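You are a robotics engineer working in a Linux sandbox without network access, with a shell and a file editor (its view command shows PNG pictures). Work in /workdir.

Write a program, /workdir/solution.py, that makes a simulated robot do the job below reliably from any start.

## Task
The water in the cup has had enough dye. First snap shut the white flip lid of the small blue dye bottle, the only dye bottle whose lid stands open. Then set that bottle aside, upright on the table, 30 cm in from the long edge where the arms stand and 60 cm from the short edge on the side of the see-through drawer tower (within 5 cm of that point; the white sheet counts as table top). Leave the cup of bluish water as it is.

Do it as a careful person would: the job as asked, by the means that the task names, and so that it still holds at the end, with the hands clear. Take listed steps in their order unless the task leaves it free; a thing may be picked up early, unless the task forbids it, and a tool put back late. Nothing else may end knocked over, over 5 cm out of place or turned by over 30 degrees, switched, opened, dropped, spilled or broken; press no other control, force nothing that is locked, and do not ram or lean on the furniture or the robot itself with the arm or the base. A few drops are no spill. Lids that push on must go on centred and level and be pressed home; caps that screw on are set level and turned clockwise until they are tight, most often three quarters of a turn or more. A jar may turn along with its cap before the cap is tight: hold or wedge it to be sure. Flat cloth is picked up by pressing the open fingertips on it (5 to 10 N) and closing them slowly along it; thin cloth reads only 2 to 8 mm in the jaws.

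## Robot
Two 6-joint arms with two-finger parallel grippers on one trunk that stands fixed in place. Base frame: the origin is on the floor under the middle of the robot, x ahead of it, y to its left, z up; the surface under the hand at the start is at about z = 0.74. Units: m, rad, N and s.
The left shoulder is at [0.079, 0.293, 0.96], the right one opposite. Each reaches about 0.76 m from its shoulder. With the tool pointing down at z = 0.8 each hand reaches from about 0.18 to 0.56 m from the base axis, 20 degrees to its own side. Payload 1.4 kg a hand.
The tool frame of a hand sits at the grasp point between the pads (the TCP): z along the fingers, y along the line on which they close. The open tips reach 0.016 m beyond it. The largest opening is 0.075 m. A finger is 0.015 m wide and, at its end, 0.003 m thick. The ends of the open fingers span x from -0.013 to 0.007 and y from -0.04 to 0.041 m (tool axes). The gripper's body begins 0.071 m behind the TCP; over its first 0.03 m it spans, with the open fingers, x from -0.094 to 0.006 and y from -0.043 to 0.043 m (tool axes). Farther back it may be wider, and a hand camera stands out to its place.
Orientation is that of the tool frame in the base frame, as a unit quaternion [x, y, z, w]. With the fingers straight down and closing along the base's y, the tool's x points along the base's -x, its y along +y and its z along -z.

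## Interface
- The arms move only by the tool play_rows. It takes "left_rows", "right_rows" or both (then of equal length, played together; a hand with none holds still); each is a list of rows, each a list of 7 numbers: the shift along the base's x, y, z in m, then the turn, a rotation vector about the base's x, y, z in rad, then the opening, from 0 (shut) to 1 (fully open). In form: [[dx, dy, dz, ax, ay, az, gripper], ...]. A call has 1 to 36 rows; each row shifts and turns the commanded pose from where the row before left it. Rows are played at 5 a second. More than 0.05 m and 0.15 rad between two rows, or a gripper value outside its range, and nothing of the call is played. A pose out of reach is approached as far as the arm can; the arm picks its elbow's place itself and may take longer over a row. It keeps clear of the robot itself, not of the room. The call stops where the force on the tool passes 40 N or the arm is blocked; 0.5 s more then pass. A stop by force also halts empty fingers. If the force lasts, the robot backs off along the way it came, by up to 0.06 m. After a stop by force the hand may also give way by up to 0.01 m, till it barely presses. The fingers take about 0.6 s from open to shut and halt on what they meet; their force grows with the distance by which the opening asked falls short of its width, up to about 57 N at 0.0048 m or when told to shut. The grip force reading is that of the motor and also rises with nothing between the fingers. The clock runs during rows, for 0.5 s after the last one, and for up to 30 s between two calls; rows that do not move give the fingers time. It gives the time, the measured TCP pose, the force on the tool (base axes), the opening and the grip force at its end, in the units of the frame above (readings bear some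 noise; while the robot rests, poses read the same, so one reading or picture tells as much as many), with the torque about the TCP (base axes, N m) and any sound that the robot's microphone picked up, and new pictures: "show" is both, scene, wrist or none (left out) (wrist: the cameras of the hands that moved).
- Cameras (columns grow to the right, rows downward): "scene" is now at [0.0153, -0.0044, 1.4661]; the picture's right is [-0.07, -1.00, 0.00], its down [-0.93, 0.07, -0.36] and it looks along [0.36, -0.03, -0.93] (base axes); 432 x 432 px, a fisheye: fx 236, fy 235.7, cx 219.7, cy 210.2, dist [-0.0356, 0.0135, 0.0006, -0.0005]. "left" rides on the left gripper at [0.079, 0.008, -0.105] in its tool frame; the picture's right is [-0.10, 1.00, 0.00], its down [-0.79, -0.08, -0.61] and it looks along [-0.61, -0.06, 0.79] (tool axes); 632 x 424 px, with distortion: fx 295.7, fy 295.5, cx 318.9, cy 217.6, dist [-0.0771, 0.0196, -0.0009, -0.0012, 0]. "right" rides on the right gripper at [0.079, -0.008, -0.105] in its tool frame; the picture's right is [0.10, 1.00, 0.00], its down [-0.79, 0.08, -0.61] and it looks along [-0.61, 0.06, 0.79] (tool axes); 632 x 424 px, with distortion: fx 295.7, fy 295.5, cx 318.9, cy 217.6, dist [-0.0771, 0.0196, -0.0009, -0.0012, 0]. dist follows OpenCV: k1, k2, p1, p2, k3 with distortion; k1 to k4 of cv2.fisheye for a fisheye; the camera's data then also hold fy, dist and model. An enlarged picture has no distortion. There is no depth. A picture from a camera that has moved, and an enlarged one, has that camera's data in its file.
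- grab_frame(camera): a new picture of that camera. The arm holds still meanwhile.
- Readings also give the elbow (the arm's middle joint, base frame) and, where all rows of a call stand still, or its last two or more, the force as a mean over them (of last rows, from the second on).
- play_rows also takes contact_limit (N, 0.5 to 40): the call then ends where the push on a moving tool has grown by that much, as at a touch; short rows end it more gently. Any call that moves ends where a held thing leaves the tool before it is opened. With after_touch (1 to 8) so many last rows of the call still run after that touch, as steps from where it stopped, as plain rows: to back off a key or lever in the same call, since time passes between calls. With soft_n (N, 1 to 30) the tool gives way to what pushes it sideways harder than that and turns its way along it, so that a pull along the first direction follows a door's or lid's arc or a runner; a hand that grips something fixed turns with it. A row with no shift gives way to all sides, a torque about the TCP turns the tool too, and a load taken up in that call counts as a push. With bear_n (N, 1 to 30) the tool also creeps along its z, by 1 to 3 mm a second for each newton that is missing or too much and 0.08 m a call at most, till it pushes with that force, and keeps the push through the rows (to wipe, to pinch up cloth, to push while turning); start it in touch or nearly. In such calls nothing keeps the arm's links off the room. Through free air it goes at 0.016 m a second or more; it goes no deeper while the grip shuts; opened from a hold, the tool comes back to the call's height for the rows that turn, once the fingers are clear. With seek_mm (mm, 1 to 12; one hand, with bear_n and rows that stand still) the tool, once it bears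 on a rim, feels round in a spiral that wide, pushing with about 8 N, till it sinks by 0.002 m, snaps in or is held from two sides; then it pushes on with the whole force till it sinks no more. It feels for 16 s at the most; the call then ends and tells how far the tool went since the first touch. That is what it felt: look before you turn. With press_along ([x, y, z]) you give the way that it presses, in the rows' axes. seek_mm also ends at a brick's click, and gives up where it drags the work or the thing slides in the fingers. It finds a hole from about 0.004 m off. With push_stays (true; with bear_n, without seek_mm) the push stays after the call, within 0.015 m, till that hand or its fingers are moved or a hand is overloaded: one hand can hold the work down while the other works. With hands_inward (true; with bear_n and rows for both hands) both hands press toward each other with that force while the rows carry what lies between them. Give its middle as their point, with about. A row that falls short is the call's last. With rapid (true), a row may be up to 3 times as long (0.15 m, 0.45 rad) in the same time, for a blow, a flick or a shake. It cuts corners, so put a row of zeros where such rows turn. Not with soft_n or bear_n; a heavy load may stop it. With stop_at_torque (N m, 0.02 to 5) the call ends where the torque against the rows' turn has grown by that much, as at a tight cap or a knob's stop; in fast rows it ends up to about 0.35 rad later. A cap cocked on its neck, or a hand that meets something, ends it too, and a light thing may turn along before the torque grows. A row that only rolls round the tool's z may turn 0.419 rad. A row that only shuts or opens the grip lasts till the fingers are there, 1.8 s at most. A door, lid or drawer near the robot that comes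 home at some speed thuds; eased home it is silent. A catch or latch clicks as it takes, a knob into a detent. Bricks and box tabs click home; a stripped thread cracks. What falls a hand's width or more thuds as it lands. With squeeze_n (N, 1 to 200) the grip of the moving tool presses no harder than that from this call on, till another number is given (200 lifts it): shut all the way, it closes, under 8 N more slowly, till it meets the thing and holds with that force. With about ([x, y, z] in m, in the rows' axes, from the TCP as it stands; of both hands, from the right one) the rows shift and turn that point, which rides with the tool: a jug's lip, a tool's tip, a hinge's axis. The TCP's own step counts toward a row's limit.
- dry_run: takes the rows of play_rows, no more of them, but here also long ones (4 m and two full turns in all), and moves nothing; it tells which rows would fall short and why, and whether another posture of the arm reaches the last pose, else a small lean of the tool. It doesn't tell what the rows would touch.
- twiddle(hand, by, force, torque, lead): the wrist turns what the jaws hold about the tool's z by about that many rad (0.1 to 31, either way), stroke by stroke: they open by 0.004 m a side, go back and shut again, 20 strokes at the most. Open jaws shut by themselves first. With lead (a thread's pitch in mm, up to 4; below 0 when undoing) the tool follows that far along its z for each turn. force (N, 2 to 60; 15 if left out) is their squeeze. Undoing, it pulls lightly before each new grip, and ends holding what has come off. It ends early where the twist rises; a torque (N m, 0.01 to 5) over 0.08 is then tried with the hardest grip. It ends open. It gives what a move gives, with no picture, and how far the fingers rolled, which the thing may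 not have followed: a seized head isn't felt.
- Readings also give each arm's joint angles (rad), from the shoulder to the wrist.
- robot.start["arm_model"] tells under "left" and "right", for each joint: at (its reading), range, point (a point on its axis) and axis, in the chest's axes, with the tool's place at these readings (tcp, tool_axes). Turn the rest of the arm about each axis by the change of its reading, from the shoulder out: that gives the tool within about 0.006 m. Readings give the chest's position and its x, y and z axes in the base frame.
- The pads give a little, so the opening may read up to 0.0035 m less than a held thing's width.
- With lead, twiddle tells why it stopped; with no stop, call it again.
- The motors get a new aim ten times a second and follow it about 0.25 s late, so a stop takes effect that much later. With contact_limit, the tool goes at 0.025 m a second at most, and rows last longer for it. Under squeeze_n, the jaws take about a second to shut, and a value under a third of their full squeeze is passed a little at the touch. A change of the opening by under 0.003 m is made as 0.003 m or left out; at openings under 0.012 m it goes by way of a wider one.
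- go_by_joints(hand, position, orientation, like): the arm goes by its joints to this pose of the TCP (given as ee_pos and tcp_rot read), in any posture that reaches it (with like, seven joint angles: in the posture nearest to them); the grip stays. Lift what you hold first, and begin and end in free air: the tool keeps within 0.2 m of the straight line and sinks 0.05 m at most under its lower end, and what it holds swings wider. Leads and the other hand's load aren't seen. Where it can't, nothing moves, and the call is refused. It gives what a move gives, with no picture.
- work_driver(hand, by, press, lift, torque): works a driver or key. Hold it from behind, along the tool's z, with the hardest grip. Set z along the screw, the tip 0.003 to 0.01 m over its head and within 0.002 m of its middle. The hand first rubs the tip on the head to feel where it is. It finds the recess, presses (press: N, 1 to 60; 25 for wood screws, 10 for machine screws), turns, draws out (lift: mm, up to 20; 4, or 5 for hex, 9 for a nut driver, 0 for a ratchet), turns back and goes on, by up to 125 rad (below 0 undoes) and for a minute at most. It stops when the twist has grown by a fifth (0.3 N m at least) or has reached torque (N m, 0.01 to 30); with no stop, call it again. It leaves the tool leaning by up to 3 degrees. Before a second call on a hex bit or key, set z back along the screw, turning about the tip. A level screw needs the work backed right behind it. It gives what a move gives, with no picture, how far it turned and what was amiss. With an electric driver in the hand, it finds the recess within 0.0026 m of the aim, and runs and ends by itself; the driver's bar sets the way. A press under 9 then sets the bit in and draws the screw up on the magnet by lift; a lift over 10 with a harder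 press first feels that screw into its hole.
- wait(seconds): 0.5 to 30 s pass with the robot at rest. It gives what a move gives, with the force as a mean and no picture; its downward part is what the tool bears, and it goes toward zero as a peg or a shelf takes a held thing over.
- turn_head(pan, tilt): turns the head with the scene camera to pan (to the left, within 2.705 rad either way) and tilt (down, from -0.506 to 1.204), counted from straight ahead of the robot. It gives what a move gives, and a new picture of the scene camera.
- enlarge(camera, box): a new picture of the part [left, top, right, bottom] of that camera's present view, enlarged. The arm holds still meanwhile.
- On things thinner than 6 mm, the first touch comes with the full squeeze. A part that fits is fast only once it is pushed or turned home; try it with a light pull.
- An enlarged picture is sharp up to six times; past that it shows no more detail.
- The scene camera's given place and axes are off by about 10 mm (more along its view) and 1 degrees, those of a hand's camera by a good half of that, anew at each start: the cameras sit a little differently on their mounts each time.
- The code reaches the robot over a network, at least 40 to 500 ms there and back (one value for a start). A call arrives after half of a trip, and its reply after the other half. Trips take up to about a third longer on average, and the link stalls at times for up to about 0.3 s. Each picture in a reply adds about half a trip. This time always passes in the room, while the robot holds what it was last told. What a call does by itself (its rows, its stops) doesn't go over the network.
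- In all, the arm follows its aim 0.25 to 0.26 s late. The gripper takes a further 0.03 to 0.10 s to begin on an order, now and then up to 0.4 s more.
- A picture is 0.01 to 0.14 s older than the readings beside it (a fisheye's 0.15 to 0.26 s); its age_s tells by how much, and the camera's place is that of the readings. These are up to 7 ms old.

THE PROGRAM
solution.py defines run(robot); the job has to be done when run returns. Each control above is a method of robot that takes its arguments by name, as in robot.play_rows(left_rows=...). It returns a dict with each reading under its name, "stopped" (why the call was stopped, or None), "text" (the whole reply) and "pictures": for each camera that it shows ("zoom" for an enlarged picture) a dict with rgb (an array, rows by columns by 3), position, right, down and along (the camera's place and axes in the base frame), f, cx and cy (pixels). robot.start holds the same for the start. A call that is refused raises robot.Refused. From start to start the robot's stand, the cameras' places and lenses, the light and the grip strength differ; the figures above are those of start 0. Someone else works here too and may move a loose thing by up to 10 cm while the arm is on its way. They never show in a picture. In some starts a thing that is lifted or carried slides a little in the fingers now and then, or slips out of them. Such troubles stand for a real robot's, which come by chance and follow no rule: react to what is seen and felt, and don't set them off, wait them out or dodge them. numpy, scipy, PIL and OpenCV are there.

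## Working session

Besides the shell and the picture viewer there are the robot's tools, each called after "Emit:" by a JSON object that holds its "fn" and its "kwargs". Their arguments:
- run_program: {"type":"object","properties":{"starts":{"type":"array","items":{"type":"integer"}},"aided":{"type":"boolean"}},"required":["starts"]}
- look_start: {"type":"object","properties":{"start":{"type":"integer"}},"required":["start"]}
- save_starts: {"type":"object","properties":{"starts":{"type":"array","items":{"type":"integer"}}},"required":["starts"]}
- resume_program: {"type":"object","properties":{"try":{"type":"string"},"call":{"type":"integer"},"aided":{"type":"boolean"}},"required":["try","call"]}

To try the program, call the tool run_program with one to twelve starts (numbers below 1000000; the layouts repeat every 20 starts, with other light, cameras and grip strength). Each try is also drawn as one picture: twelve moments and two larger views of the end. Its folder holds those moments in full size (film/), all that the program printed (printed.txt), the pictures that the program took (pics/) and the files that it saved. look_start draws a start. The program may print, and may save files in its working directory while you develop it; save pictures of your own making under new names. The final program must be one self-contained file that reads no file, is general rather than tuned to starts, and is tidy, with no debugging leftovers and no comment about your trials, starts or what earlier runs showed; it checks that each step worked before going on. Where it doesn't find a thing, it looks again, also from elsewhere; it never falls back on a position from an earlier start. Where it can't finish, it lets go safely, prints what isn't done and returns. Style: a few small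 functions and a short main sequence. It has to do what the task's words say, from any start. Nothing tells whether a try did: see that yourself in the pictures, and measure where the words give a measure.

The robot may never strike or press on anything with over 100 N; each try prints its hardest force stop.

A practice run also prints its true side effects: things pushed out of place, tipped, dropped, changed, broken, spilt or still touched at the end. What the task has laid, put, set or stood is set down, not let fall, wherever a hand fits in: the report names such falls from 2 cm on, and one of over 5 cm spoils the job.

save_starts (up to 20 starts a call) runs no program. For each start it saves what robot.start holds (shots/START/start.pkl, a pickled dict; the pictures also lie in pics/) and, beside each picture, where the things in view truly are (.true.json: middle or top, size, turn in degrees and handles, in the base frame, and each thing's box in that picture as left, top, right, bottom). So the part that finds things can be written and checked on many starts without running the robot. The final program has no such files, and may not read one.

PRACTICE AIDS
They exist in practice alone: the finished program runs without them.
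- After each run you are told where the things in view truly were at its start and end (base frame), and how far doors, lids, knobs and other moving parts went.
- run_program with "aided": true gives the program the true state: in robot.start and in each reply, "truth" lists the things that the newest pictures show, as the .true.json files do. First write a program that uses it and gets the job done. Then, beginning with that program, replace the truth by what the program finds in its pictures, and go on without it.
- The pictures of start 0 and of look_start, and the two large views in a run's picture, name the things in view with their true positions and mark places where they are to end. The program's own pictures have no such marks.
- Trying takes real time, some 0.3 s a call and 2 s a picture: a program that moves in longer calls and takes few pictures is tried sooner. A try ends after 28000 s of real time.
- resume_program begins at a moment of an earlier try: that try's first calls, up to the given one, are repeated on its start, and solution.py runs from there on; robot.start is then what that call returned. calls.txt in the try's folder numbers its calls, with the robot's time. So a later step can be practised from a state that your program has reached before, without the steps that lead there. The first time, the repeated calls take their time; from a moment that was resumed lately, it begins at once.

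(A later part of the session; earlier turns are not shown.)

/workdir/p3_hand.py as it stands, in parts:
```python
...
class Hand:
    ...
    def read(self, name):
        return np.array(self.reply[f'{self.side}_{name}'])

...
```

Emit:
{"fn": "run_program", "kwargs": {"starts": [20,21,22,23,24,25,26,27,28,29,30,31]}}

```text
start 20: the program ran to its end; ended at 180 s after 85 calls; force stops 0; side effects: none; picture: runs/020_start20/film.png
truly, at the start (base frame, m): blue dye lid middle [0.3, 0.049, 0.816], turned to 150.0 degrees (shut 0.0, open 165.0); blue dye bottle middle [0.322, 0.06, 0.775], turned 118.0 degrees; table middle top [0.54, 0.145, 0.74], turned 90.0 degrees; bottle cap middle [0.322, 0.06, 0.805], turned 118.0 degrees; plastic cup middle [0.411, 0.128, 0.764], turned 90.0 degrees; rose scent vial middle [0.302, -0.005, 0.768], turned 115.0 degrees; small measuring spoon middle [0.368, 0.241, 0.745], turned 58.0 degrees; poster board middle [0.436, 0.145, 0.74], its own corners [[0.614, -0.134, 0.74], [0.614, 0.423, 0.74], [0.259, 0.424, 0.74], [0.258, -0.134, 0.74]], 100% lying open; big measuring spoon middle [0.445, 0.232, 0.751], turned 12.0 degrees; vial cap middle [0.325, -0.3, 0.746], turned 90.0 degrees; lamp head middle [0.496, 0.43, 1.025], turned to 0.2 degrees (shut 0.0, open 45.0); red dye bottle middle [0.3, 0.505, 0.774], turned 78.0 degrees; stir stick middle [0.66, 0.04, 0.741], turned -110.0 degrees; citric acid tub middle [0.302, -0.445, 0.784], turned 100.0 degrees; glass mixing bowl middle [0.465, -0.435, 0.783], turned 90.0 degrees; spare cup middle [0.72, 0.16, 0.763], turned 90.0 degrees
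truly, at the end (base frame, m): blue dye lid middle [0.55, -0.025, 0.816], turned to -0.0 degrees (shut 0.0, open 165.0); blue dye bottle middle [0.55, -0.025, 0.775], turned 113.0 degrees; table middle top [0.54, 0.145, 0.74], turned 90.0 degrees; citric acid tub lid middle [0.302, -0.445, 0.824], turned 100.0 degrees; baking soda tub lid middle [0.308, -0.555, 0.824], turned 110.0 degrees; citric acid tub middle [0.302, -0.445, 0.784], turned 100.0 degrees; baking soda tub middle [0.308, -0.555, 0.784], turned 110.0 degrees; red dye lid middle [0.3, 0.505, 0.815], turned to -0.0 degrees (shut 0.0, open 165.0); small measuring spoon middle [0.368, 0.241, 0.745], turned 58.0 degrees; vial cap middle [0.325, -0.3, 0.746], turned 90.0 degrees; glass mixing bowl middle [0.465, -0.435, 0.783], turned 90.0 degrees; red dye bottle middle [0.3, 0.505, 0.774], turned 78.0 degrees; plastic cup middle [0.41, 0.131, 0.764], turned 87.0 degrees; big measuring spoon middle [0.445, 0.232, 0.751], turned 12.0 degrees; yellow dye bottle middle [0.308, 0.557, 0.774], turned 87.0 degrees; poster board middle [0.436, 0.145, 0.74], its own corners [[0.614, -0.134, 0.74], [0.614, 0.423, 0.74], [0.259, 0.424, 0.74], [0.258, -0.134, 0.74]], 100% lying open
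truly, parts that move: blue dye lid turns from 0 (shut) to 165 (open) degrees: 150 at the start, -0 to 150.1 on the way, -0 at the end; lamp head turns from 0 (shut) to 45 (open) degrees: 0.2 at the start, 0.2 to 0.2 on the way, 0.2 at the end; red dye lid turns from 0 (shut) to 165 (open) degrees: -0 at the start, -0 to -0 on the way, -0 at the end; yellow dye lid turns from 0 (shut) to 165 (open) degrees: -0 at the start, -0 to -0 on the way, -0 at the end; lamp button slides from 0 (shut) to 2 (open) mm: -0 at the start, -0 to -0 on the way, -0 at the end; green dye lid turns from 0 (shut) to 165 (open) degrees: -0 at the start, -0 to -0 on the way, -0 at the end

start 21: the program ran to its end; ended at 171 s after 103 calls; force stops 0; side effects: none; picture: runs/020_start21/film.png
truly, at the start (base frame, m): blue dye lid middle [0.3, -0.001, 0.816], turned to 150.0 degrees (shut 0.0, open 165.0); blue dye bottle middle [0.322, 0.01, 0.775], turned 118.0 degrees; table middle top [0.54, 0.095, 0.74], turned 90.0 degrees; rose scent vial middle [0.302, -0.056, 0.768], turned 115.0 degrees; bottle cap middle [0.322, 0.01, 0.805], turned 118.0 degrees; small measuring spoon middle [0.368, 0.191, 0.745], turned 58.0 degrees; plastic cup middle [0.411, 0.078, 0.764], turned 90.0 degrees; lamp head middle [0.496, 0.38, 1.025], turned to 0.2 degrees (shut 0.0, open 45.0); vial cap middle [0.325, -0.35, 0.746], turned 90.0 degrees; poster board middle [0.436, 0.094, 0.74], its own corners [[0.614, -0.185, 0.74], [0.614, 0.373, 0.74], [0.259, 0.374, 0.74], [0.258, -0.184, 0.74]], 100% lying open; big measuring spoon middle [0.445, 0.182, 0.751], turned 12.0 degrees; red dye lid middle [0.3, 0.455, 0.815], turned to -0.0 degrees (shut 0.0, open 165.0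); bottle cap middle [0.3, 0.455, 0.805], turned 78.0 degrees; citric acid tub lid middle [0.302, -0.495, 0.824], turned 100.0 degrees; red dye bottle middle [0.3, 0.455, 0.774], turned 78.0 degrees; citric acid tub middle [0.302, -0.495, 0.784], turned 100.0 degrees
truly, at the end (base frame, m): blue dye lid middle [0.556, -0.062, 0.816], turned to -0.0 degrees (shut 0.0, open 165.0); blue dye bottle middle [0.556, -0.062, 0.775], turned 118.0 degrees; table middle top [0.54, 0.095, 0.74], turned 90.0 degrees; citric acid tub lid middle [0.302, -0.495, 0.824], turned 100.0 degrees; citric acid tub middle [0.302, -0.495, 0.784], turned 100.0 degrees; baking soda tub lid middle [0.308, -0.605, 0.824], turned 110.0 degrees; baking soda tub middle [0.308, -0.605, 0.784], turned 110.0 degrees; red dye bottle middle [0.3, 0.455, 0.774], turned 78.0 degrees; vial cap middle [0.325, -0.35, 0.746], turned 90.0 degrees; yellow dye lid middle [0.308, 0.507, 0.815], turned to -0.0 degrees (shut 0.0, open 165.0); small measuring spoon middle [0.368, 0.191, 0.745], turned 58.0 degrees; glass mixing bowl middle [0.465, -0.485, 0.783], turned 90.0 degrees; yellow dye bottle middle [0.308, 0.507, 0.774], turned 87.0 degrees; green dye bottle middle [0.3, 0.559, 0.774], turned 96.0 degrees; big measuring spoon middle [0.445, 0.182, 0.751], turned 12.0 degrees; plastic cup middle [0.412, 0.079, 0.764], turned 131.0 degrees
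truly, parts that move: blue dye lid turns from 0 (shut) to 165 (open) degrees: 150 at the start, -0 to 150.1 on the way, -0 at the end; lamp head turns from 0 (shut) to 45 (open) degrees: 0.2 at the start, 0.2 to 0.2 on the way, 0.2 at the end; red dye lid turns from 0 (shut) to 165 (open) degrees: -0 at the start, -0 to -0 on the way, -0 at the end; yellow dye lid turns from 0 (shut) to 165 (open) degrees: -0 at the start, -0 to -0 on the way, -0 at the end; green dye lid turns from 0 (shut) to 165 (open) degrees: -0 at the start, -0 to -0 on the way, -0 at the end; lamp button slides from 0 (shut) to 2 (open) mm: -0 at the start, -0 to -0 on the way, -0 at the end

start 22: the program ran to its end; ended at 186 s after 92 calls; force stops 0; side effects: none; picture: runs/020_start22/film.png
truly, at the start (base frame, m): blue dye lid middle [0.35, 0.049, 0.816], turned to 150.0 degrees (shut 0.0, open 165.0); blue dye bottle middle [0.372, 0.06, 0.775], turned 118.0 degrees; table middle top [0.59, 0.145, 0.74], turned 90.0 degrees; bottle cap middle [0.372, 0.06, 0.805], turned 118.0 degrees; small measuring spoon middle [0.418, 0.241, 0.745], turned 58.0 degrees; plastic cup middle [0.461, 0.128, 0.764], turned 90.0 degrees; rose scent vial middle [0.352, -0.005, 0.768], turned 115.0 degrees; poster board middle [0.486, 0.145, 0.74], its own corners [[0.664, -0.134, 0.74], [0.664, 0.423, 0.74], [0.309, 0.424, 0.74], [0.308, -0.134, 0.74]], 100% lying open; big measuring spoon middle [0.495, 0.232, 0.751], turned 12.0 degrees; lamp head middle [0.546, 0.43, 1.025], turned to 0.2 degrees (shut 0.0, open 45.0); red dye lid middle [0.35, 0.505, 0.815], turned to -0.0 degrees (shut 0.0, open 165.0); bottle cap middle [0.35, 0.505, 0.805], turned 78.0 degrees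; vial cap middle [0.375, -0.3, 0.746], turned 90.0 degrees; red dye bottle middle [0.35, 0.505, 0.774], turned 78.0 degrees; yellow dye lid middle [0.358, 0.557, 0.815], turned to -0.0 degrees (shut 0.0, open 165.0); yellow dye bottle middle [0.358, 0.557, 0.774], turned 87.0 degrees
truly, at the end (base frame, m): blue dye lid middle [0.596, -0.013, 0.816], turned to -0.0 degrees (shut 0.0, open 165.0); blue dye bottle middle [0.596, -0.013, 0.775], turned 119.0 degrees; table middle top [0.59, 0.145, 0.74], turned 90.0 degrees; citric acid tub lid middle [0.352, -0.445, 0.824], turned 100.0 degrees; baking soda tub lid middle [0.358, -0.555, 0.824], turned 110.0 degrees; citric acid tub middle [0.352, -0.445, 0.784], turned 100.0 degrees; baking soda tub middle [0.358, -0.555, 0.784], turned 110.0 degrees; small measuring spoon middle [0.418, 0.241, 0.745], turned 58.0 degrees; vial cap middle [0.375, -0.3, 0.746], turned 90.0 degrees; lamp head middle [0.546, 0.43, 1.025], turned to 0.2 degrees (shut 0.0, open 45.0); glass mixing bowl middle [0.515, -0.435, 0.783], turned 90.0 degrees; yellow dye bottle middle [0.358, 0.557, 0.774], turned 87.0 degrees; plastic cup middle [0.461, 0.129, 0.764], turned 90.0 degrees; big measuring spoon middle [0.495, 0.232, 0.751], turned 12.0 degrees; green dye lid middle [0.35, 0.609, 0.815], turned to -0.0 degrees (shut 0.0, open 165.0); poster board middle [0.486, 0.145, 0.74], its own corners [[0.664, -0.134, 0.74], [0.664, 0.423, 0.74], [0.309, 0.424, 0.74], [0.308, -0.134, 0.74]], 100% lying open
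truly, parts that move: blue dye lid turns from 0 (shut) to 165 (open) degrees: 150 at the start, -0 to 150.1 on the way, -0 at the end; lamp head turns from 0 (shut) to 45 (open) degrees: 0.2 at the start, 0.2 to 0.2 on the way, 0.2 at the end; red dye lid turns from 0 (shut) to 165 (open) degrees: -0 at the start, -0 to -0 on the way, -0 at the end; yellow dye lid turns from 0 (shut) to 165 (open) degrees: -0 at the start, -0 to -0 on the way, -0 at the end; green dye lid turns from 0 (shut) to 165 (open) degrees: -0 at the start, -0 to -0 on the way, -0 at the end

start 23: the program ran to its end; ended at 190 s after 92 calls; force stops 0; side effects: none; picture: runs/020_start23/film.png
truly, at the start (base frame, m): blue dye lid middle [0.3, 0.049, 0.816], turned to 150.0 degrees (shut 0.0, open 165.0); blue dye bottle middle [0.322, 0.06, 0.775], turned 118.0 degrees; table middle top [0.54, 0.145, 0.74], turned 90.0 degrees; bottle cap middle [0.322, 0.06, 0.805], turned 118.0 degrees; rose scent vial middle [0.302, -0.005, 0.768], turned 115.0 degrees; plastic cup middle [0.411, 0.128, 0.764], turned 90.0 degrees; small measuring spoon middle [0.368, 0.241, 0.745], turned 58.0 degrees; poster board middle [0.436, 0.145, 0.74], its own corners [[0.614, -0.134, 0.74], [0.614, 0.423, 0.74], [0.259, 0.424, 0.74], [0.258, -0.134, 0.74]], 100% lying open; big measuring spoon middle [0.445, 0.232, 0.751], turned 12.0 degrees; vial cap middle [0.325, -0.3, 0.746], turned 90.0 degrees; citric acid tub lid middle [0.302, -0.445, 0.824], turned 100.0 degrees; stir stick middle [0.66, 0.04, 0.741], turned -110.0 degrees; spare cup middle [0.72, 0.16, 0.763], turned 90.0 degrees; citric acid tub middle [0.302, -0.445, 0.784], turned 100.0 degrees; glass mixing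 bowl middle [0.465, -0.435, 0.783], turned 90.0 degrees; spare cup middle [0.735, 0.26, 0.763], turned 90.0 degrees
truly, at the end (base frame, m): blue dye lid middle [0.559, -0.019, 0.816], turned to -0.0 degrees (shut 0.0, open 165.0); blue dye bottle middle [0.559, -0.019, 0.775], turned 119.0 degrees; table middle top [0.54, 0.145, 0.74], turned 90.0 degrees; citric acid tub lid middle [0.302, -0.445, 0.824], turned 100.0 degrees; baking soda tub lid middle [0.308, -0.555, 0.824], turned 110.0 degrees; citric acid tub middle [0.302, -0.445, 0.784], turned 100.0 degrees; baking soda tub middle [0.308, -0.555, 0.784], turned 110.0 degrees; red dye lid middle [0.3, 0.505, 0.815], turned to -0.0 degrees (shut 0.0, open 165.0); small measuring spoon middle [0.368, 0.241, 0.745], turned 58.0 degrees; vial cap middle [0.325, -0.3, 0.746], turned 90.0 degrees; red dye bottle middle [0.3, 0.505, 0.774], turned 78.0 degrees; glass mixing bowl middle [0.465, -0.435, 0.783], turned 90.0 degrees; big measuring spoon middle [0.445, 0.232, 0.751], turned 12.0 degrees; plastic cup middle [0.412, 0.126, 0.764], turned 106.0 degrees; yellow dye bottle middle [0.308, 0.557, 0.774], turned 87.0 degrees; poster board middle [0.436, 0.145, 0.74], its own corners [[0.614, -0.134, 0.74], [0.614, 0.423, 0.74], [0.259, 0.424, 0.74], [0.258, -0.134, 0.74]], 100% lying open
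truly, parts that move: blue dye lid turns from 0 (shut) to 165 (open) degrees: 150 at the start, -0 to 150.1 on the way, -0 at the end; red dye lid turns from 0 (shut) to 165 (open) degrees: -0 at the start, -0 to -0 on the way, -0 at the end; lamp head turns from 0 (shut) to 45 (open) degrees: 0.2 at the start, 0.2 to 0.2 on the way, 0.2 at the end; yellow dye lid turns from 0 (shut) to 165 (open) degrees: -0 at the start, -0 to -0 on the way, -0 at the end; green dye lid turns from 0 (shut) to 165 (open) degrees: -0 at the start, -0 to -0 on the way, -0 at the end

start 24: the program ran to its end; ended at 188 s after 93 calls; force stops 0; side effects: none; picture: runs/020_start24/film.png
truly, at the start (base frame, m): blue dye lid middle [0.3, -0.001, 0.816], turned to 150.0 degrees (shut 0.0, open 165.0); blue dye bottle middle [0.322, 0.01, 0.775], turned 118.0 degrees; table middle top [0.54, 0.095, 0.74], turned 90.0 degrees; bottle cap middle [0.322, 0.01, 0.805], turned 118.0 degrees; rose scent vial middle [0.302, -0.055, 0.768], turned 115.0 degrees; plastic cup middle [0.411, 0.078, 0.764], turned 90.0 degrees; small measuring spoon middle [0.368, 0.191, 0.745], turned 58.0 degrees; poster board middle [0.436, 0.095, 0.74], its own corners [[0.614, -0.184, 0.74], [0.614, 0.373, 0.74], [0.259, 0.374, 0.74], [0.258, -0.184, 0.74]], 100% lying open; vial cap middle [0.325, -0.35, 0.746], turned 90.0 degrees; big measuring spoon middle [0.445, 0.182, 0.751], turned 12.0 degrees; lamp head middle [0.496, 0.38, 1.025], turned to 0.2 degrees (shut 0.0, open 45.0); citric acid tub lid middle [0.302, -0.495, 0.824], turned 100.0 degrees; red dye lid middle [0.3, 0.455, 0.815], turned to -0.0 degrees (shut 0.0, open 165.0); bottle cap middle [0.3, 0.455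, 0.805], turned 78.0 degrees; citric acid tub middle [0.302, -0.495, 0.784], turned 100.0 degrees; red dye bottle middle [0.3, 0.455, 0.774], turned 78.0 degrees
truly, at the end (base frame, m): blue dye lid middle [0.558, -0.076, 0.816], turned to -0.0 degrees (shut 0.0, open 165.0); blue dye bottle middle [0.557, -0.076, 0.775], turned 125.0 degrees; table middle top [0.54, 0.095, 0.74], turned 90.0 degrees; citric acid tub lid middle [0.302, -0.495, 0.824], turned 100.0 degrees; citric acid tub middle [0.302, -0.495, 0.784], turned 100.0 degrees; baking soda tub lid middle [0.308, -0.605, 0.824], turned 110.0 degrees; red dye lid middle [0.3, 0.455, 0.815], turned to -0.0 degrees (shut 0.0, open 165.0); baking soda tub middle [0.308, -0.605, 0.784], turned 110.0 degrees; lamp head middle [0.496, 0.38, 1.025], turned to 0.2 degrees (shut 0.0, open 45.0); red dye bottle middle [0.3, 0.455, 0.774], turned 78.0 degrees; vial cap middle [0.325, -0.35, 0.746], turned 90.0 degrees; yellow dye lid middle [0.308, 0.507, 0.815], turned to -0.0 degrees (shut 0.0, open 165.0); small measuring spoon middle [0.368, 0.191, 0.745], turned 58.0 degrees; yellow dye bottle middle [0.308, 0.507, 0.774], turned 87.0 degrees; glass mixing bowl middle [0.465, -0.485, 0.783], turned 90.0 degrees; big measuring spoon middle [0.445, 0.182, 0.751], turned 12.0 degrees
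truly, parts that move: blue dye lid turns from 0 (shut) to 165 (open) degrees: 150 at the start, -0 to 150.1 on the way, -0 at the end; lamp head turns from 0 (shut) to 45 (open) degrees: 0.2 at the start, 0.2 to 0.2 on the way, 0.2 at the end; red dye lid turns from 0 (shut) to 165 (open) degrees: -0 at the start, -0 to -0 on the way, -0 at the end; yellow dye lid turns from 0 (shut) to 165 (open) degrees: -0 at the start, -0 to -0 on the way, -0 at the end; green dye lid turns from 0 (shut) to 165 (open) degrees: -0 at the start, -0 to -0 on the way, -0 at the end

start 25: the program ran to its end; ended at 157 s after 92 calls; force stops 0; side effects: none; picture: runs/020_start25/film.png
truly, at the start (base frame, m): blue dye lid middle [0.35, 0.049, 0.816], turned to 150.0 degrees (shut 0.0, open 165.0); blue dye bottle middle [0.372, 0.06, 0.775], turned 118.0 degrees; table middle top [0.59, 0.145, 0.74], turned 90.0 degrees; rose scent vial middle [0.352, -0.006, 0.768], turned 115.0 degrees; bottle cap middle [0.372, 0.06, 0.805], turned 118.0 degrees; plastic cup middle [0.461, 0.128, 0.764], turned 90.0 degrees; vial cap middle [0.375, -0.3, 0.746], turned 90.0 degrees; small measuring spoon middle [0.418, 0.241, 0.745], turned 58.0 degrees; poster board middle [0.486, 0.144, 0.74], its own corners [[0.664, -0.135, 0.74], [0.664, 0.423, 0.74], [0.309, 0.424, 0.74], [0.308, -0.134, 0.74]], 100% lying open; big measuring spoon middle [0.495, 0.232, 0.751], turned 12.0 degrees; citric acid tub lid middle [0.352, -0.445, 0.824], turned 100.0 degrees; lamp head middle [0.546, 0.43, 1.025], turned to 0.2 degrees (shut 0.0, open 45.0); citric acid tub middle [0.352, -0.445, 0.784], turned 100.0 degrees; red dye lid middle [0.35, 0.505, 0.815], turned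 to -0.0 degrees (shut 0.0, open 165.0); bottle cap middle [0.35, 0.505, 0.805], turned 78.0 degrees; glass mixing bowl middle [0.515, -0.435, 0.783], turned 90.0 degrees
truly, at the end (base frame, m): blue dye lid middle [0.599, -0.023, 0.816], turned to -0.0 degrees (shut 0.0, open 165.0); blue dye bottle middle [0.599, -0.023, 0.775], turned 118.0 degrees; table middle top [0.59, 0.145, 0.74], turned 90.0 degrees; citric acid tub lid middle [0.352, -0.445, 0.824], turned 100.0 degrees; baking soda tub lid middle [0.358, -0.555, 0.824], turned 110.0 degrees; citric acid tub middle [0.352, -0.445, 0.784], turned 100.0 degrees; baking soda tub middle [0.358, -0.555, 0.784], turned 110.0 degrees; small measuring spoon middle [0.418, 0.241, 0.745], turned 58.0 degrees; vial cap middle [0.375, -0.3, 0.746], turned 90.0 degrees; lamp head middle [0.546, 0.43, 1.025], turned to 0.2 degrees (shut 0.0, open 45.0); glass mixing bowl middle [0.515, -0.435, 0.783], turned 90.0 degrees; plastic cup middle [0.461, 0.128, 0.764], turned 85.0 degrees; yellow dye bottle middle [0.358, 0.557, 0.774], turned 87.0 degrees; big measuring spoon middle [0.495, 0.232, 0.751], turned 12.0 degrees; green dye lid middle [0.35, 0.609, 0.815], turned to -0.0 degrees (shut 0.0, open 165.0); poster board middle [0.486, 0.144, 0.74], its own corners [[0.664, -0.135, 0.74], [0.664, 0.423, 0.74], [0.309, 0.424, 0.74], [0.308, -0.134, 0.74]], 100% lying open
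truly, parts that move: blue dye lid turns from 0 (shut) to 165 (open) degrees: 150 at the start, -0 to 150.1 on the way, -0 at the end; lamp head turns from 0 (shut) to 45 (open) degrees: 0.2 at the start, 0.2 to 0.2 on the way, 0.2 at the end; red dye lid turns from 0 (shut) to 165 (open) degrees: -0 at the start, -0 to -0 on the way, -0 at the end; yellow dye lid turns from 0 (shut) to 165 (open) degrees: -0 at the start, -0 to -0 on the way, -0 at the end; green dye lid turns from 0 (shut) to 165 (open) degrees: -0 at the start, -0 to -0 on the way, -0 at the end

start 26: the program ran to its end; ended at 169 s after 90 calls; force stops 0; side effects: none; picture: runs/020_start26/film.png
truly, at the start (base frame, m): blue dye lid middle [0.3, -0.001, 0.816], turned to 150.0 degrees (shut 0.0, open 165.0); blue dye bottle middle [0.322, 0.01, 0.775], turned 118.0 degrees; table middle top [0.54, 0.095, 0.74], turned 90.0 degrees; rose scent vial middle [0.302, -0.056, 0.768], turned 115.0 degrees; bottle cap middle [0.322, 0.01, 0.805], turned 118.0 degrees; vial cap middle [0.325, -0.35, 0.746], turned 90.0 degrees; small measuring spoon middle [0.368, 0.191, 0.745], turned 58.0 degrees; plastic cup middle [0.411, 0.078, 0.764], turned 90.0 degrees; lamp head middle [0.496, 0.38, 1.025], turned to 0.2 degrees (shut 0.0, open 45.0); poster board middle [0.436, 0.094, 0.74], its own corners [[0.614, -0.185, 0.74], [0.614, 0.373, 0.74], [0.259, 0.374, 0.74], [0.258, -0.184, 0.74]], 100% lying open; big measuring spoon middle [0.445, 0.182, 0.751], turned 12.0 degrees; citric acid tub lid middle [0.302, -0.495, 0.824], turned 100.0 degrees; glass mixing bowl middle [0.465, -0.485, 0.783], turned 90.0 degrees; citric acid tub middle [0.302, -0.495, 0.784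], turned 100.0 degrees; red dye lid middle [0.3, 0.455, 0.815], turned to -0.0 degrees (shut 0.0, open 165.0); bottle cap middle [0.3, 0.455, 0.805], turned 78.0 degrees
truly, at the end (base frame, m): blue dye lid middle [0.556, -0.072, 0.816], turned to -0.0 degrees (shut 0.0, open 165.0); blue dye bottle middle [0.555, -0.073, 0.775], turned 119.0 degrees; table middle top [0.54, 0.095, 0.74], turned 90.0 degrees; citric acid tub lid middle [0.302, -0.495, 0.824], turned 100.0 degrees; citric acid tub middle [0.302, -0.495, 0.784], turned 100.0 degrees; baking soda tub lid middle [0.308, -0.605, 0.824], turned 110.0 degrees; baking soda tub middle [0.308, -0.605, 0.784], turned 110.0 degrees; lamp head middle [0.496, 0.38, 1.025], turned to 0.2 degrees (shut 0.0, open 45.0); vial cap middle [0.325, -0.35, 0.746], turned 90.0 degrees; red dye bottle middle [0.3, 0.455, 0.774], turned 78.0 degrees; yellow dye lid middle [0.308, 0.507, 0.815], turned to -0.0 degrees (shut 0.0, open 165.0); small measuring spoon middle [0.368, 0.191, 0.745], turned 58.0 degrees; glass mixing bowl middle [0.465, -0.485, 0.783], turned 90.0 degrees; yellow dye bottle middle [0.308, 0.507, 0.774], turned 87.0 degrees; big measuring spoon middle [0.445, 0.182, 0.751], turned 12.0 degrees; green dye bottle middle [0.3, 0.559, 0.774], turned 96.0 degrees
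truly, parts that move: blue dye lid turns from 0 (shut) to 165 (open) degrees: 150 at the start, -0 to 150.1 on the way, -0 at the end; lamp head turns from 0 (shut) to 45 (open) degrees: 0.2 at the start, 0.2 to 0.2 on the way, 0.2 at the end; red dye lid turns from 0 (shut) to 165 (open) degrees: -0 at the start, -0 to -0 on the way, -0 at the end; yellow dye lid turns from 0 (shut) to 165 (open) degrees: -0 at the start, -0 to -0 on the way, -0 at the end; green dye lid turns from 0 (shut) to 165 (open) degrees: -0 at the start, -0 to -0 on the way, -0 at the end; lamp button slides from 0 (shut) to 2 (open) mm: -0 at the start, -0 to -0 on the way, -0 at the end

start 27: the program ran to its end; ended at 166 s after 92 calls; force stops 0; side effects: none; picture: runs/020_start27/film.png
truly, at the start (base frame, m): blue dye lid middle [0.35, 0.049, 0.816], turned to 150.0 degrees (shut 0.0, open 165.0); blue dye bottle middle [0.372, 0.06, 0.775], turned 118.0 degrees; table middle top [0.59, 0.145, 0.74], turned 90.0 degrees; bottle cap middle [0.372, 0.06, 0.805], turned 118.0 degrees; rose scent vial middle [0.352, -0.006, 0.768], turned 115.0 degrees; small measuring spoon middle [0.418, 0.241, 0.745], turned 58.0 degrees; plastic cup middle [0.461, 0.128, 0.764], turned 90.0 degrees; poster board middle [0.486, 0.144, 0.74], its own corners [[0.664, -0.135, 0.74], [0.664, 0.423, 0.74], [0.309, 0.424, 0.74], [0.308, -0.134, 0.74]], 100% lying open; big measuring spoon middle [0.495, 0.232, 0.751], turned 12.0 degrees; vial cap middle [0.375, -0.3, 0.746], turned 90.0 degrees; lamp head middle [0.546, 0.43, 1.025], turned to 0.2 degrees (shut 0.0, open 45.0); citric acid tub lid middle [0.352, -0.445, 0.824], turned 100.0 degrees; citric acid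 tub middle [0.352, -0.445, 0.784], turned 100.0 degrees; red dye bottle middle [0.35, 0.505, 0.774], turned 78.0 degrees; glass mixing bowl middle [0.515, -0.435, 0.783], turned 90.0 degrees; stir stick middle [0.71, 0.04, 0.741], turned -110.0 degrees
truly, at the end (base frame, m): blue dye lid middle [0.598, -0.028, 0.816], turned to -0.0 degrees (shut 0.0, open 165.0); blue dye bottle middle [0.597, -0.028, 0.775], turned 120.0 degrees; table middle top [0.59, 0.145, 0.74], turned 90.0 degrees; citric acid tub lid middle [0.352, -0.445, 0.824], turned 100.0 degrees; baking soda tub lid middle [0.358, -0.555, 0.824], turned 110.0 degrees; citric acid tub middle [0.352, -0.445, 0.784], turned 100.0 degrees; baking soda tub middle [0.358, -0.555, 0.784], turned 110.0 degrees; small measuring spoon middle [0.418, 0.241, 0.745], turned 58.0 degrees; vial cap middle [0.375, -0.3, 0.746], turned 90.0 degrees; lamp head middle [0.546, 0.43, 1.025], turned to 0.2 degrees (shut 0.0, open 45.0); glass mixing bowl middle [0.515, -0.435, 0.783], turned 90.0 degrees; yellow dye bottle middle [0.358, 0.557, 0.774], turned 87.0 degrees; plastic cup middle [0.463, 0.127, 0.764], turned 110.0 degrees; big measuring spoon middle [0.495, 0.232, 0.751], turned 12.0 degrees; poster board middle [0.486, 0.144, 0.74], its own corners [[0.664, -0.135, 0.74], [0.664, 0.423, 0.74], [0.309, 0.424, 0.74], [0.308, -0.134, 0.74]], 100% lying open; green dye bottle middle [0.35, 0.609, 0.774], turned 96.0 degrees
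truly, parts that move: blue dye lid turns from 0 (shut) to 165 (open) degrees: 150 at the start, -0 to 150.1 on the way, -0 at the end; lamp head turns from 0 (shut) to 45 (open) degrees: 0.2 at the start, 0.2 to 0.2 on the way, 0.2 at the end; red dye lid turns from 0 (shut) to 165 (open) degrees: -0 at the start, -0 to -0 on the way, -0 at the end; yellow dye lid turns from 0 (shut) to 165 (open) degrees: -0 at the start, -0 to -0 on the way, -0 at the end; green dye lid turns from 0 (shut) to 165 (open) degrees: -0 at the start, -0 to -0 on the way, -0 at the end

start 28: the program ran to its end; ended at 166 s after 96 calls; force stops 0; side effects: none; picture: runs/020_start28/film.png
truly, at the start (base frame, m): blue dye lid middle [0.35, 0.049, 0.816], turned to 150.0 degrees (shut 0.0, open 165.0); blue dye bottle middle [0.372, 0.06, 0.775], turned 118.0 degrees; table middle top [0.59, 0.145, 0.74], turned 90.0 degrees; bottle cap middle [0.372, 0.06, 0.805], turned 118.0 degrees; rose scent vial middle [0.352, -0.006, 0.768], turned 115.0 degrees; small measuring spoon middle [0.418, 0.241, 0.745], turned 58.0 degrees; plastic cup middle [0.461, 0.128, 0.764], turned 90.0 degrees; poster board middle [0.486, 0.144, 0.74], its own corners [[0.664, -0.135, 0.74], [0.664, 0.423, 0.74], [0.309, 0.424, 0.74], [0.308, -0.134, 0.74]], 100% lying open; big measuring spoon middle [0.495, 0.232, 0.751], turned 12.0 degrees; vial cap middle [0.375, -0.3, 0.746], turned 90.0 degrees; lamp head middle [0.546, 0.43, 1.025], turned to 0.2 degrees (shut 0.0, open 45.0); bottle cap middle [0.35, 0.505, 0.805], turned 78.0 degrees; red dye bottle middle [0.35, 0.505, 0.774], turned 78.0 degrees; citric acid tub lid middle [0.352, -0.445, 0.824], turned 100.0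 degrees; citric acid tub middle [0.352, -0.445, 0.784], turned 100.0 degrees; glass mixing bowl middle [0.515, -0.435, 0.783], turned 90.0 degrees
truly, at the end (base frame, m): blue dye lid middle [0.59, -0.02, 0.816], turned to -0.0 degrees (shut 0.0, open 165.0); blue dye bottle middle [0.589, -0.02, 0.775], turned 119.0 degrees; table middle top [0.59, 0.145, 0.74], turned 90.0 degrees; citric acid tub lid middle [0.352, -0.445, 0.824], turned 100.0 degrees; baking soda tub lid middle [0.358, -0.555, 0.824], turned 110.0 degrees; citric acid tub middle [0.352, -0.445, 0.784], turned 100.0 degrees; baking soda tub middle [0.358, -0.555, 0.784], turned 110.0 degrees; small measuring spoon middle [0.418, 0.241, 0.745], turned 58.0 degrees; vial cap middle [0.375, -0.3, 0.746], turned 90.0 degrees; lamp head middle [0.546, 0.43, 1.025], turned to 0.2 degrees (shut 0.0, open 45.0); glass mixing bowl middle [0.515, -0.435, 0.783], turned 90.0 degrees; yellow dye bottle middle [0.358, 0.557, 0.774], turned 87.0 degrees; plastic cup middle [0.461, 0.131, 0.764], turned 94.0 degrees; big measuring spoon middle [0.495, 0.232, 0.751], turned 12.0 degrees; poster board middle [0.486, 0.144, 0.74], its own corners [[0.664, -0.135, 0.74], [0.664, 0.423, 0.74], [0.309, 0.424, 0.74], [0.308, -0.134, 0.74]], 100% lying open; green dye bottle middle [0.35, 0.609, 0.774], turned 96.0 degrees
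truly, parts that move: blue dye lid turns from 0 (shut) to 165 (open) degrees: 150 at the start, -0 to 150.1 on the way, -0 at the end; lamp head turns from 0 (shut) to 45 (open) degrees: 0.2 at the start, 0.2 to 0.2 on the way, 0.2 at the end; red dye lid turns from 0 (shut) to 165 (open) degrees: -0 at the start, -0 to -0 on the way, -0 at the end; yellow dye lid turns from 0 (shut) to 165 (open) degrees: -0 at the start, -0 to -0 on the way, -0 at the end; green dye lid turns from 0 (shut) to 165 (open) degrees: -0 at the start, -0 to -0 on the way, -0 at the end

start 29: the program ran to its end; ended at 155 s after 90 calls; force stops 0; side effects: none; picture: runs/020_start29/film.png
truly, at the start (base frame, m): blue dye lid middle [0.35, 0.049, 0.816], turned to 150.0 degrees (shut 0.0, open 165.0); blue dye bottle middle [0.372, 0.06, 0.775], turned 118.0 degrees; table middle top [0.59, 0.145, 0.74], turned 90.0 degrees; bottle cap middle [0.372, 0.06, 0.805], turned 118.0 degrees; rose scent vial middle [0.352, -0.005, 0.768], turned 115.0 degrees; plastic cup middle [0.461, 0.128, 0.764], turned 90.0 degrees; small measuring spoon middle [0.418, 0.241, 0.745], turned 58.0 degrees; poster board middle [0.486, 0.145, 0.74], its own corners [[0.664, -0.134, 0.74], [0.664, 0.423, 0.74], [0.309, 0.424, 0.74], [0.308, -0.134, 0.74]], 100% lying open; big measuring spoon middle [0.495, 0.232, 0.751], turned 12.0 degrees; vial cap middle [0.375, -0.3, 0.746], turned 90.0 degrees; lamp head middle [0.546, 0.43, 1.025], turned to 0.2 degrees (shut 0.0, open 45.0); citric acid tub lid middle [0.352, -0.445, 0.824], turned 100.0 degrees; citric acid tub middle [0.352, -0.445, 0.784], turned 100.0 degrees; glass mixing bowl middle [0.515, -0.435, 0.783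], turned 90.0 degrees; stir stick middle [0.71, 0.04, 0.741], turned -110.0 degrees
truly, at the end (base frame, m): blue dye lid middle [0.603, -0.015, 0.816], turned to -0.0 degrees (shut 0.0, open 165.0); blue dye bottle middle [0.603, -0.015, 0.775], turned 118.0 degrees; table middle top [0.59, 0.145, 0.74], turned 90.0 degrees; citric acid tub lid middle [0.352, -0.445, 0.824], turned 100.0 degrees; baking soda tub lid middle [0.358, -0.555, 0.824], turned 110.0 degrees; citric acid tub middle [0.352, -0.445, 0.784], turned 100.0 degrees; baking soda tub middle [0.358, -0.555, 0.784], turned 110.0 degrees; small measuring spoon middle [0.418, 0.241, 0.745], turned 58.0 degrees; vial cap middle [0.375, -0.3, 0.746], turned 90.0 degrees; lamp head middle [0.546, 0.43, 1.025], turned to 0.2 degrees (shut 0.0, open 45.0); glass mixing bowl middle [0.515, -0.435, 0.783], turned 90.0 degrees; yellow dye bottle middle [0.358, 0.557, 0.774], turned 87.0 degrees; plastic cup middle [0.466, 0.132, 0.764], turned 86.0 degrees; big measuring spoon middle [0.495, 0.232, 0.751], turned 12.0 degrees; poster board middle [0.486, 0.145, 0.74], its own corners [[0.664, -0.134, 0.74], [0.664, 0.423, 0.74], [0.309, 0.424, 0.74], [0.308, -0.134, 0.74]], 100% lying open; green dye bottle middle [0.35, 0.609, 0.774], turned 96.0 degrees
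truly, parts that move: blue dye lid turns from 0 (shut) to 165 (open) degrees: 150 at the start, -0 to 150.1 on the way, -0 at the end; lamp head turns from 0 (shut) to 45 (open) degrees: 0.2 at the start, 0.2 to 0.2 on the way, 0.2 at the end; red dye lid turns from 0 (shut) to 165 (open) degrees: -0 at the start, -0 to -0 on the way, -0 at the end; yellow dye lid turns from 0 (shut) to 165 (open) degrees: -0 at the start, -0 to -0 on the way, -0 at the end; green dye lid turns from 0 (shut) to 165 (open) degrees: -0 at the start, -0 to -0 on the way, -0 at the end

start 30: the program ran to its end; ended at 181 s after 96 calls; force stops 0; side effects: none; picture: runs/020_start30/film.png
truly, at the start (base frame, m): blue dye lid middle [0.35, 0.049, 0.816], turned to 150.0 degrees (shut 0.0, open 165.0); blue dye bottle middle [0.372, 0.06, 0.775], turned 118.0 degrees; table middle top [0.59, 0.145, 0.74], turned 90.0 degrees; bottle cap middle [0.372, 0.06, 0.805], turned 118.0 degrees; small measuring spoon middle [0.418, 0.241, 0.745], turned 58.0 degrees; plastic cup middle [0.461, 0.128, 0.764], turned 90.0 degrees; rose scent vial middle [0.352, -0.005, 0.768], turned 115.0 degrees; big measuring spoon middle [0.495, 0.232, 0.751], turned 12.0 degrees; poster board middle [0.486, 0.145, 0.74], its own corners [[0.664, -0.134, 0.74], [0.664, 0.423, 0.74], [0.309, 0.424, 0.74], [0.308, -0.134, 0.74]], 100% lying open; lamp head middle [0.546, 0.43, 1.025], turned to 0.2 degrees (shut 0.0, open 45.0); vial cap middle [0.375, -0.3, 0.746], turned 90.0 degrees; red dye bottle middle [0.35, 0.505, 0.774], turned 78.0 degrees; citric acid tub lid middle [0.352, -0.445, 0.824], turned 100.0 degrees; citric acid tub middle [0.352, -0.445, 0.784], turned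 100.0 degrees; stir stick middle [0.71, 0.04, 0.741], turned -110.0 degrees; glass mixing bowl middle [0.515, -0.435, 0.783], turned 90.0 degrees
truly, at the end (base frame, m): blue dye lid middle [0.599, -0.027, 0.816], turned to -0.0 degrees (shut 0.0, open 165.0); blue dye bottle middle [0.598, -0.027, 0.775], turned 119.0 degrees; table middle top [0.59, 0.145, 0.74], turned 90.0 degrees; citric acid tub lid middle [0.352, -0.445, 0.824], turned 100.0 degrees; baking soda tub lid middle [0.358, -0.555, 0.824], turned 110.0 degrees; citric acid tub middle [0.352, -0.445, 0.784], turned 100.0 degrees; baking soda tub middle [0.358, -0.555, 0.784], turned 110.0 degrees; small measuring spoon middle [0.418, 0.241, 0.745], turned 58.0 degrees; vial cap middle [0.375, -0.3, 0.746], turned 90.0 degrees; lamp head middle [0.546, 0.43, 1.025], turned to 0.2 degrees (shut 0.0, open 45.0); glass mixing bowl middle [0.515, -0.435, 0.783], turned 90.0 degrees; yellow dye bottle middle [0.358, 0.557, 0.774], turned 87.0 degrees; plastic cup middle [0.461, 0.128, 0.764], turned 86.0 degrees; big measuring spoon middle [0.495, 0.232, 0.751], turned 12.0 degrees; green dye lid middle [0.35, 0.609, 0.815], turned to -0.0 degrees (shut 0.0, open 165.0); poster board middle [0.486, 0.145, 0.74], its own corners [[0.664, -0.134, 0.74], [0.664, 0.423, 0.74], [0.309, 0.424, 0.74], [0.308, -0.134, 0.74]], 100% lying open
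truly, parts that move: blue dye lid turns from 0 (shut) to 165 (open) degrees: 150 at the start, -0 to 150.1 on the way, -0 at the end; lamp head turns from 0 (shut) to 45 (open) degrees: 0.2 at the start, 0.2 to 0.2 on the way, 0.2 at the end; red dye lid turns from 0 (shut) to 165 (open) degrees: -0 at the start, -0 to -0 on the way, -0 at the end; yellow dye lid turns from 0 (shut) to 165 (open) degrees: -0 at the start, -0 to -0 on the way, -0 at the end; green dye lid turns from 0 (shut) to 165 (open) degrees: -0 at the start, -0 to -0 on the way, -0 at the end

start 31: the program ran to its end; ended at 206 s after 99 calls; force stops 0; side effects: none; picture: runs/020_start31/film.png
truly, at the start (base frame, m): blue dye lid middle [0.35, 0.049, 0.816], turned to 150.0 degrees (shut 0.0, open 165.0); blue dye bottle middle [0.372, 0.06, 0.775], turned 118.0 degrees; table middle top [0.59, 0.145, 0.74], turned 90.0 degrees; bottle cap middle [0.372, 0.06, 0.805], turned 118.0 degrees; rose scent vial middle [0.352, -0.005, 0.768], turned 115.0 degrees; plastic cup middle [0.461, 0.128, 0.764], turned 90.0 degrees; small measuring spoon middle [0.418, 0.241, 0.745], turned 58.0 degrees; poster board middle [0.486, 0.145, 0.74], its own corners [[0.664, -0.134, 0.74], [0.664, 0.423, 0.74], [0.309, 0.424, 0.74], [0.308, -0.134, 0.74]], 100% lying open; vial cap middle [0.375, -0.3, 0.746], turned 90.0 degrees; big measuring spoon middle [0.495, 0.232, 0.751], turned 12.0 degrees; citric acid tub lid middle [0.352, -0.445, 0.824], turned 100.0 degrees; lamp head middle [0.546, 0.43, 1.025], turned to 0.2 degrees (shut 0.0, open 45.0); citric acid tub middle [0.352, -0.445, 0.784], turned 100.0 degrees; bottle cap middle [0.35, 0.505, 0.805], turned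 78.0 degrees; red dye bottle middle [0.35, 0.505, 0.774], turned 78.0 degrees; glass mixing bowl middle [0.515, -0.435, 0.783], turned 90.0 degrees
truly, at the end (base frame, m): blue dye lid middle [0.6, -0.02, 0.816], turned to -0.0 degrees (shut 0.0, open 165.0); blue dye bottle middle [0.599, -0.02, 0.775], turned 123.0 degrees; table middle top [0.59, 0.145, 0.74], turned 90.0 degrees; citric acid tub lid middle [0.352, -0.445, 0.824], turned 100.0 degrees; baking soda tub lid middle [0.358, -0.555, 0.824], turned 110.0 degrees; citric acid tub middle [0.352, -0.445, 0.784], turned 100.0 degrees; baking soda tub middle [0.358, -0.555, 0.784], turned 110.0 degrees; small measuring spoon middle [0.418, 0.241, 0.745], turned 58.0 degrees; vial cap middle [0.375, -0.3, 0.746], turned 90.0 degrees; lamp head middle [0.546, 0.43, 1.025], turned to 0.2 degrees (shut 0.0, open 45.0); glass mixing bowl middle [0.515, -0.435, 0.783], turned 90.0 degrees; plastic cup middle [0.459, 0.13, 0.764], turned 83.0 degrees; big measuring spoon middle [0.495, 0.232, 0.751], turned 12.0 degrees; green dye lid middle [0.35, 0.609, 0.815], turned to -0.0 degrees (shut 0.0, open 165.0); poster board middle [0.486, 0.145, 0.74], its own corners [[0.664, -0.134, 0.74], [0.664, 0.423, 0.74], [0.309, 0.424, 0.74], [0.308, -0.134, 0.74]], 100% lying open; green dye bottle middle [0.35, 0.609, 0.774], turned 96.0 degrees
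truly, parts that move: blue dye lid turns from 0 (shut) to 165 (open) degrees: 150 at the start, -0 to 150.1 on the way, -0 at the end; lamp head turns from 0 (shut) to 45 (open) degrees: 0.2 at the start, 0.2 to 0.2 on the way, 0.2 at the end; red dye lid turns from 0 (shut) to 165 (open) degrees: -0 at the start, -0 to -0 on the way, -0 at the end; yellow dye lid turns from 0 (shut) to 165 (open) degrees: -0 at the start, -0 to -0 on the way, -0 at the end; green dye lid turns from 0 (shut) to 165 (open) degrees: -0 at the start, -0 to -0 on the way, -0 at the end
```

```bash
cd /workdir && cat > st.py <<'EOF'
import sys,glob,re,numpy as np
for d in sorted(glob.glob(f'runs/{sys.argv[1]}_*'),key=lambda d:int(d.split('start')[1])):
    L=open(d+'/dbg.txt').read().split('\n')
    sh=[];rel=[]
    for l in L:
        m=re.match(r'(\d+) (left|right|scene) (\[.*?\])? ?at (\[.*?\]) (\[.*?\]) ([\d.]+)',l)
        if m:
            sh.append(m[2][0]+m[6][1:])
            if m[2]=='right':rel.append((np.array(m[3][1:-1].split(),float),m[5]))
    print(d[9:],' '.join(sh),'| cal',[l.split()[-1] for l in L if l.startswith('calib')],'| press',sum(l.startswith('press') for l in L),'| slide',(rel[-1][0]-rel[-2][0]).round(),rel[-1][1][:9],'|',open(d+'/printed.txt').read().strip().replace('\n',' / ')[:200])
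EOF
python3 st.py 020; grep -h 'shut/open' runs/020_*/dbg.txt | tr '\n' ';'; echo; grep -h '^way' runs/020_*/dbg.txt | tr '\n' ';'; echo; grep -h '^blue' runs/020_*/dbg.txt | tr '\n' ';'; echo;  grep -h '^table' runs/020_*/dbg.txt | tr '\n' ';'
```

```text
start20 s.59 l.7 l.56 l.38 r.71 r.63 r.6 s.7 r.67 r.64 r.61 r.74 s.73 | cal ['0.63', '0.56'] | press 2 | slide [-5. -3. 18.] [  5.  -3 | 
start21 s.69 l.69 l.47 l.41 r.7 r.64 r.63 s.68 r.71 r.67 r.64 r.59 r.61 s.75 | cal ['0.66', '0.71'] | press 1 | slide [-3. -3.  4.] [  2.  -0 | 
start22 s.67 l.71 l.49 l.55 r.67 r.6 r.62 s.69 r.69 r.67 r.69 r.72 s.7 | cal ['0.59', '0.62'] | press 2 | slide [-3.  2. 18.] [  4.   1 | 
start23 s.7 l.74 l.69 l.64 r.74 r.63 r.6 s.71 r.73 r.69 r.64 r.64 s.71 | cal ['0.68', '0.6'] | press 2 | slide [-4. -2. -0.] [  1.   2 | 
start24 s.64 l.61 l.5 l.53 r.72 r.66 r.65 s.68 r.69 r.64 r.57 r.69 s.75 | cal ['0.66', '0.62'] | press 2 | slide [-4.  1.  0.] [ -2.   1 | 
start25 s.69 l.71 l.51 l.46 r.67 r.6 r.61 s.77 r.7 r.64 r.7 r.63 s.75 | cal ['0.61', '0.6'] | press 2 | slide [-4. -1. -0.] [ -1.  -0 | 
start26 s.64 l.73 l.44 l.46 r.79 r.73 r.62 s.66 r.75 r.66 r.7 r.66 s.73 | cal ['0.62', '0.67'] | press 3 | slide [-2. -1. -1.] [  2.  -1 | 
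start27 s.67 l.64 l.53 l.55 r.7 r.56 r.58 s.68 r.71 r.66 r.62 r.68 s.77 | cal ['0.72', '0.55'] | press 2 | slide [-5.  2.  0.] [  2.  -0 | 
start28 s.69 l.65 l.54 l.46 r.7 r.62 r.58 s.71 r.71 r.69 r.67 r.67 s.72 | cal ['0.67', '0.62'] | press 4 | slide [-4. -0.  0.] [  4.  -4 | 
start29 s.68 l.67 l.39 l.33 r.7 r.67 r.6 s.71 r.63 r.69 r.6 r.7 s.73 | cal ['0.67', '0.56'] | press 0 | slide [-4. -2.  0.] [  2.   3 | 
start30 s.66 l.7 l.55 l.58 r.71 r.62 r.63 s.7 r.69 r.67 r.61 r.64 s.73 | cal ['0.68', '0.49', '0.51'] | press 2 | slide [-5. -1.  1.] [ -1.   2 | 
start31 s.68 l.72 l.4 l.42 r.7 r.61 r.61 s.71 r.7 r.74 r.63 r.7 s.7 | cal ['0.74', '0.47', '0.48'] | press 3 | slide [-1.  0. -1.] [ -2.  -2 | 
shut/open 0.36 0.59 [208. 140.];shut/open 0.57 0.69 [208. 154.];shut/open 0.6 0.67 [208. 152.];shut/open 0.56 0.7 [208. 152.];shut/open 0.59 0.64 [208. 152.];shut/open 0.61 0.69 [208. 151.];shut/open 0.59 0.64 [207. 152.];shut/open 0.52 0.67 [207. 151.];shut/open 0.62 0.69 [208. 153.];shut/open 0.54 0.68 [208. 151.];shut/open 0.6 0.66 [209. 150.];shut/open 0.54 0.68 [209. 153.];
way [229. -96.   0.];way [-4. -6.  0.];way [232. -78.   0.];way [-5. -2.  0.];way [228. -83.   0.];way [ 0. -7.  0.];way [233. -85.   0.];way [-7. -5.  0.];way [232. -90.   0.];way [-11.  -2.   0.];way [225. -88.   0.];way [-2. -1.  0.];way [231. -88.   0.];way [-5.  2.  0.];way [226. -96.   0.];way [-3. -5.  0.];way [225. -92.   0.];way [  4. -10.   0.];way [227. -76.   0.];way [-3.  2.  0.];way [225. -90.   0.];way [-8. -0.  0.];way [224. -83.   0.];way [-2. -1.  0.];
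blueness [ 0.11 -0.07];blueness [ 0.12 -0.08];blueness [ 0.24 -0.1 ];blueness [ 0.14 -0.02];blueness [ 0.14 -0.02];blueness [ 0.26 -0.05];blueness [ 0.18 -0.06];blueness [ 0.13 -0.07];blueness [ 0.29 -0.07];blueness [ 0.13 -0.04];blueness [ 0.12 -0.05];blueness [ 0.29 -0.05];blueness [ 0.15 -0.01];blueness [ 0.15 -0.01];blueness [ 0.29 -0.04];blueness [ 0.14 -0.08];blueness [ 0.15 -0.08];blueness [ 0.27 -0.1 ];blueness [ 0.14 -0.02];blueness [ 0.14 -0.02];blueness [ 0.27 -0.04];blueness [ 0.06 -0.15];blueness [ 0.06 -0.15];blueness [ 0.24 -0.16];blueness [ 0.15 -0.08];blueness [ 0.11 -0.09];blueness [ 0.31 -0.1 ];blueness [ 0.07 -0.14];blueness [ 0.06 -0.15];blueness [ 0.26 -0.15];blueness [ 0.09 -0.13];blueness [ 0.08 -0.13];blueness [ 0.23 -0.15];blueness [ 0.12 -0.12];blueness [ 0.1  -0.13];blueness [ 0.24 -0.14];
table 0.77 0.44 0.5 0.252 -0.629;table 0.71 0.41 0.0 0.24 -0.662;table 0.76 0.46 -0.5 0.303 -0.614;table 0.75 0.48 0.5 0.24 -0.626;table 0.72 0.37 0.0 0.258 -0.692;table 0.76 0.39 -0.5 0.294 -0.629;table 0.74 0.44 -1.0 0.249 -0.677;table 0.81 0.47 -0.5 0.297 -0.638;table 0.77 0.37 0.0 0.297 -0.635;table 0.8 0.44 -0.5 0.282 -0.611;table 0.81 0.34 -0.5 0.303 -0.62;table 0.79 0.4 0.0 0.27 -0.611;
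```

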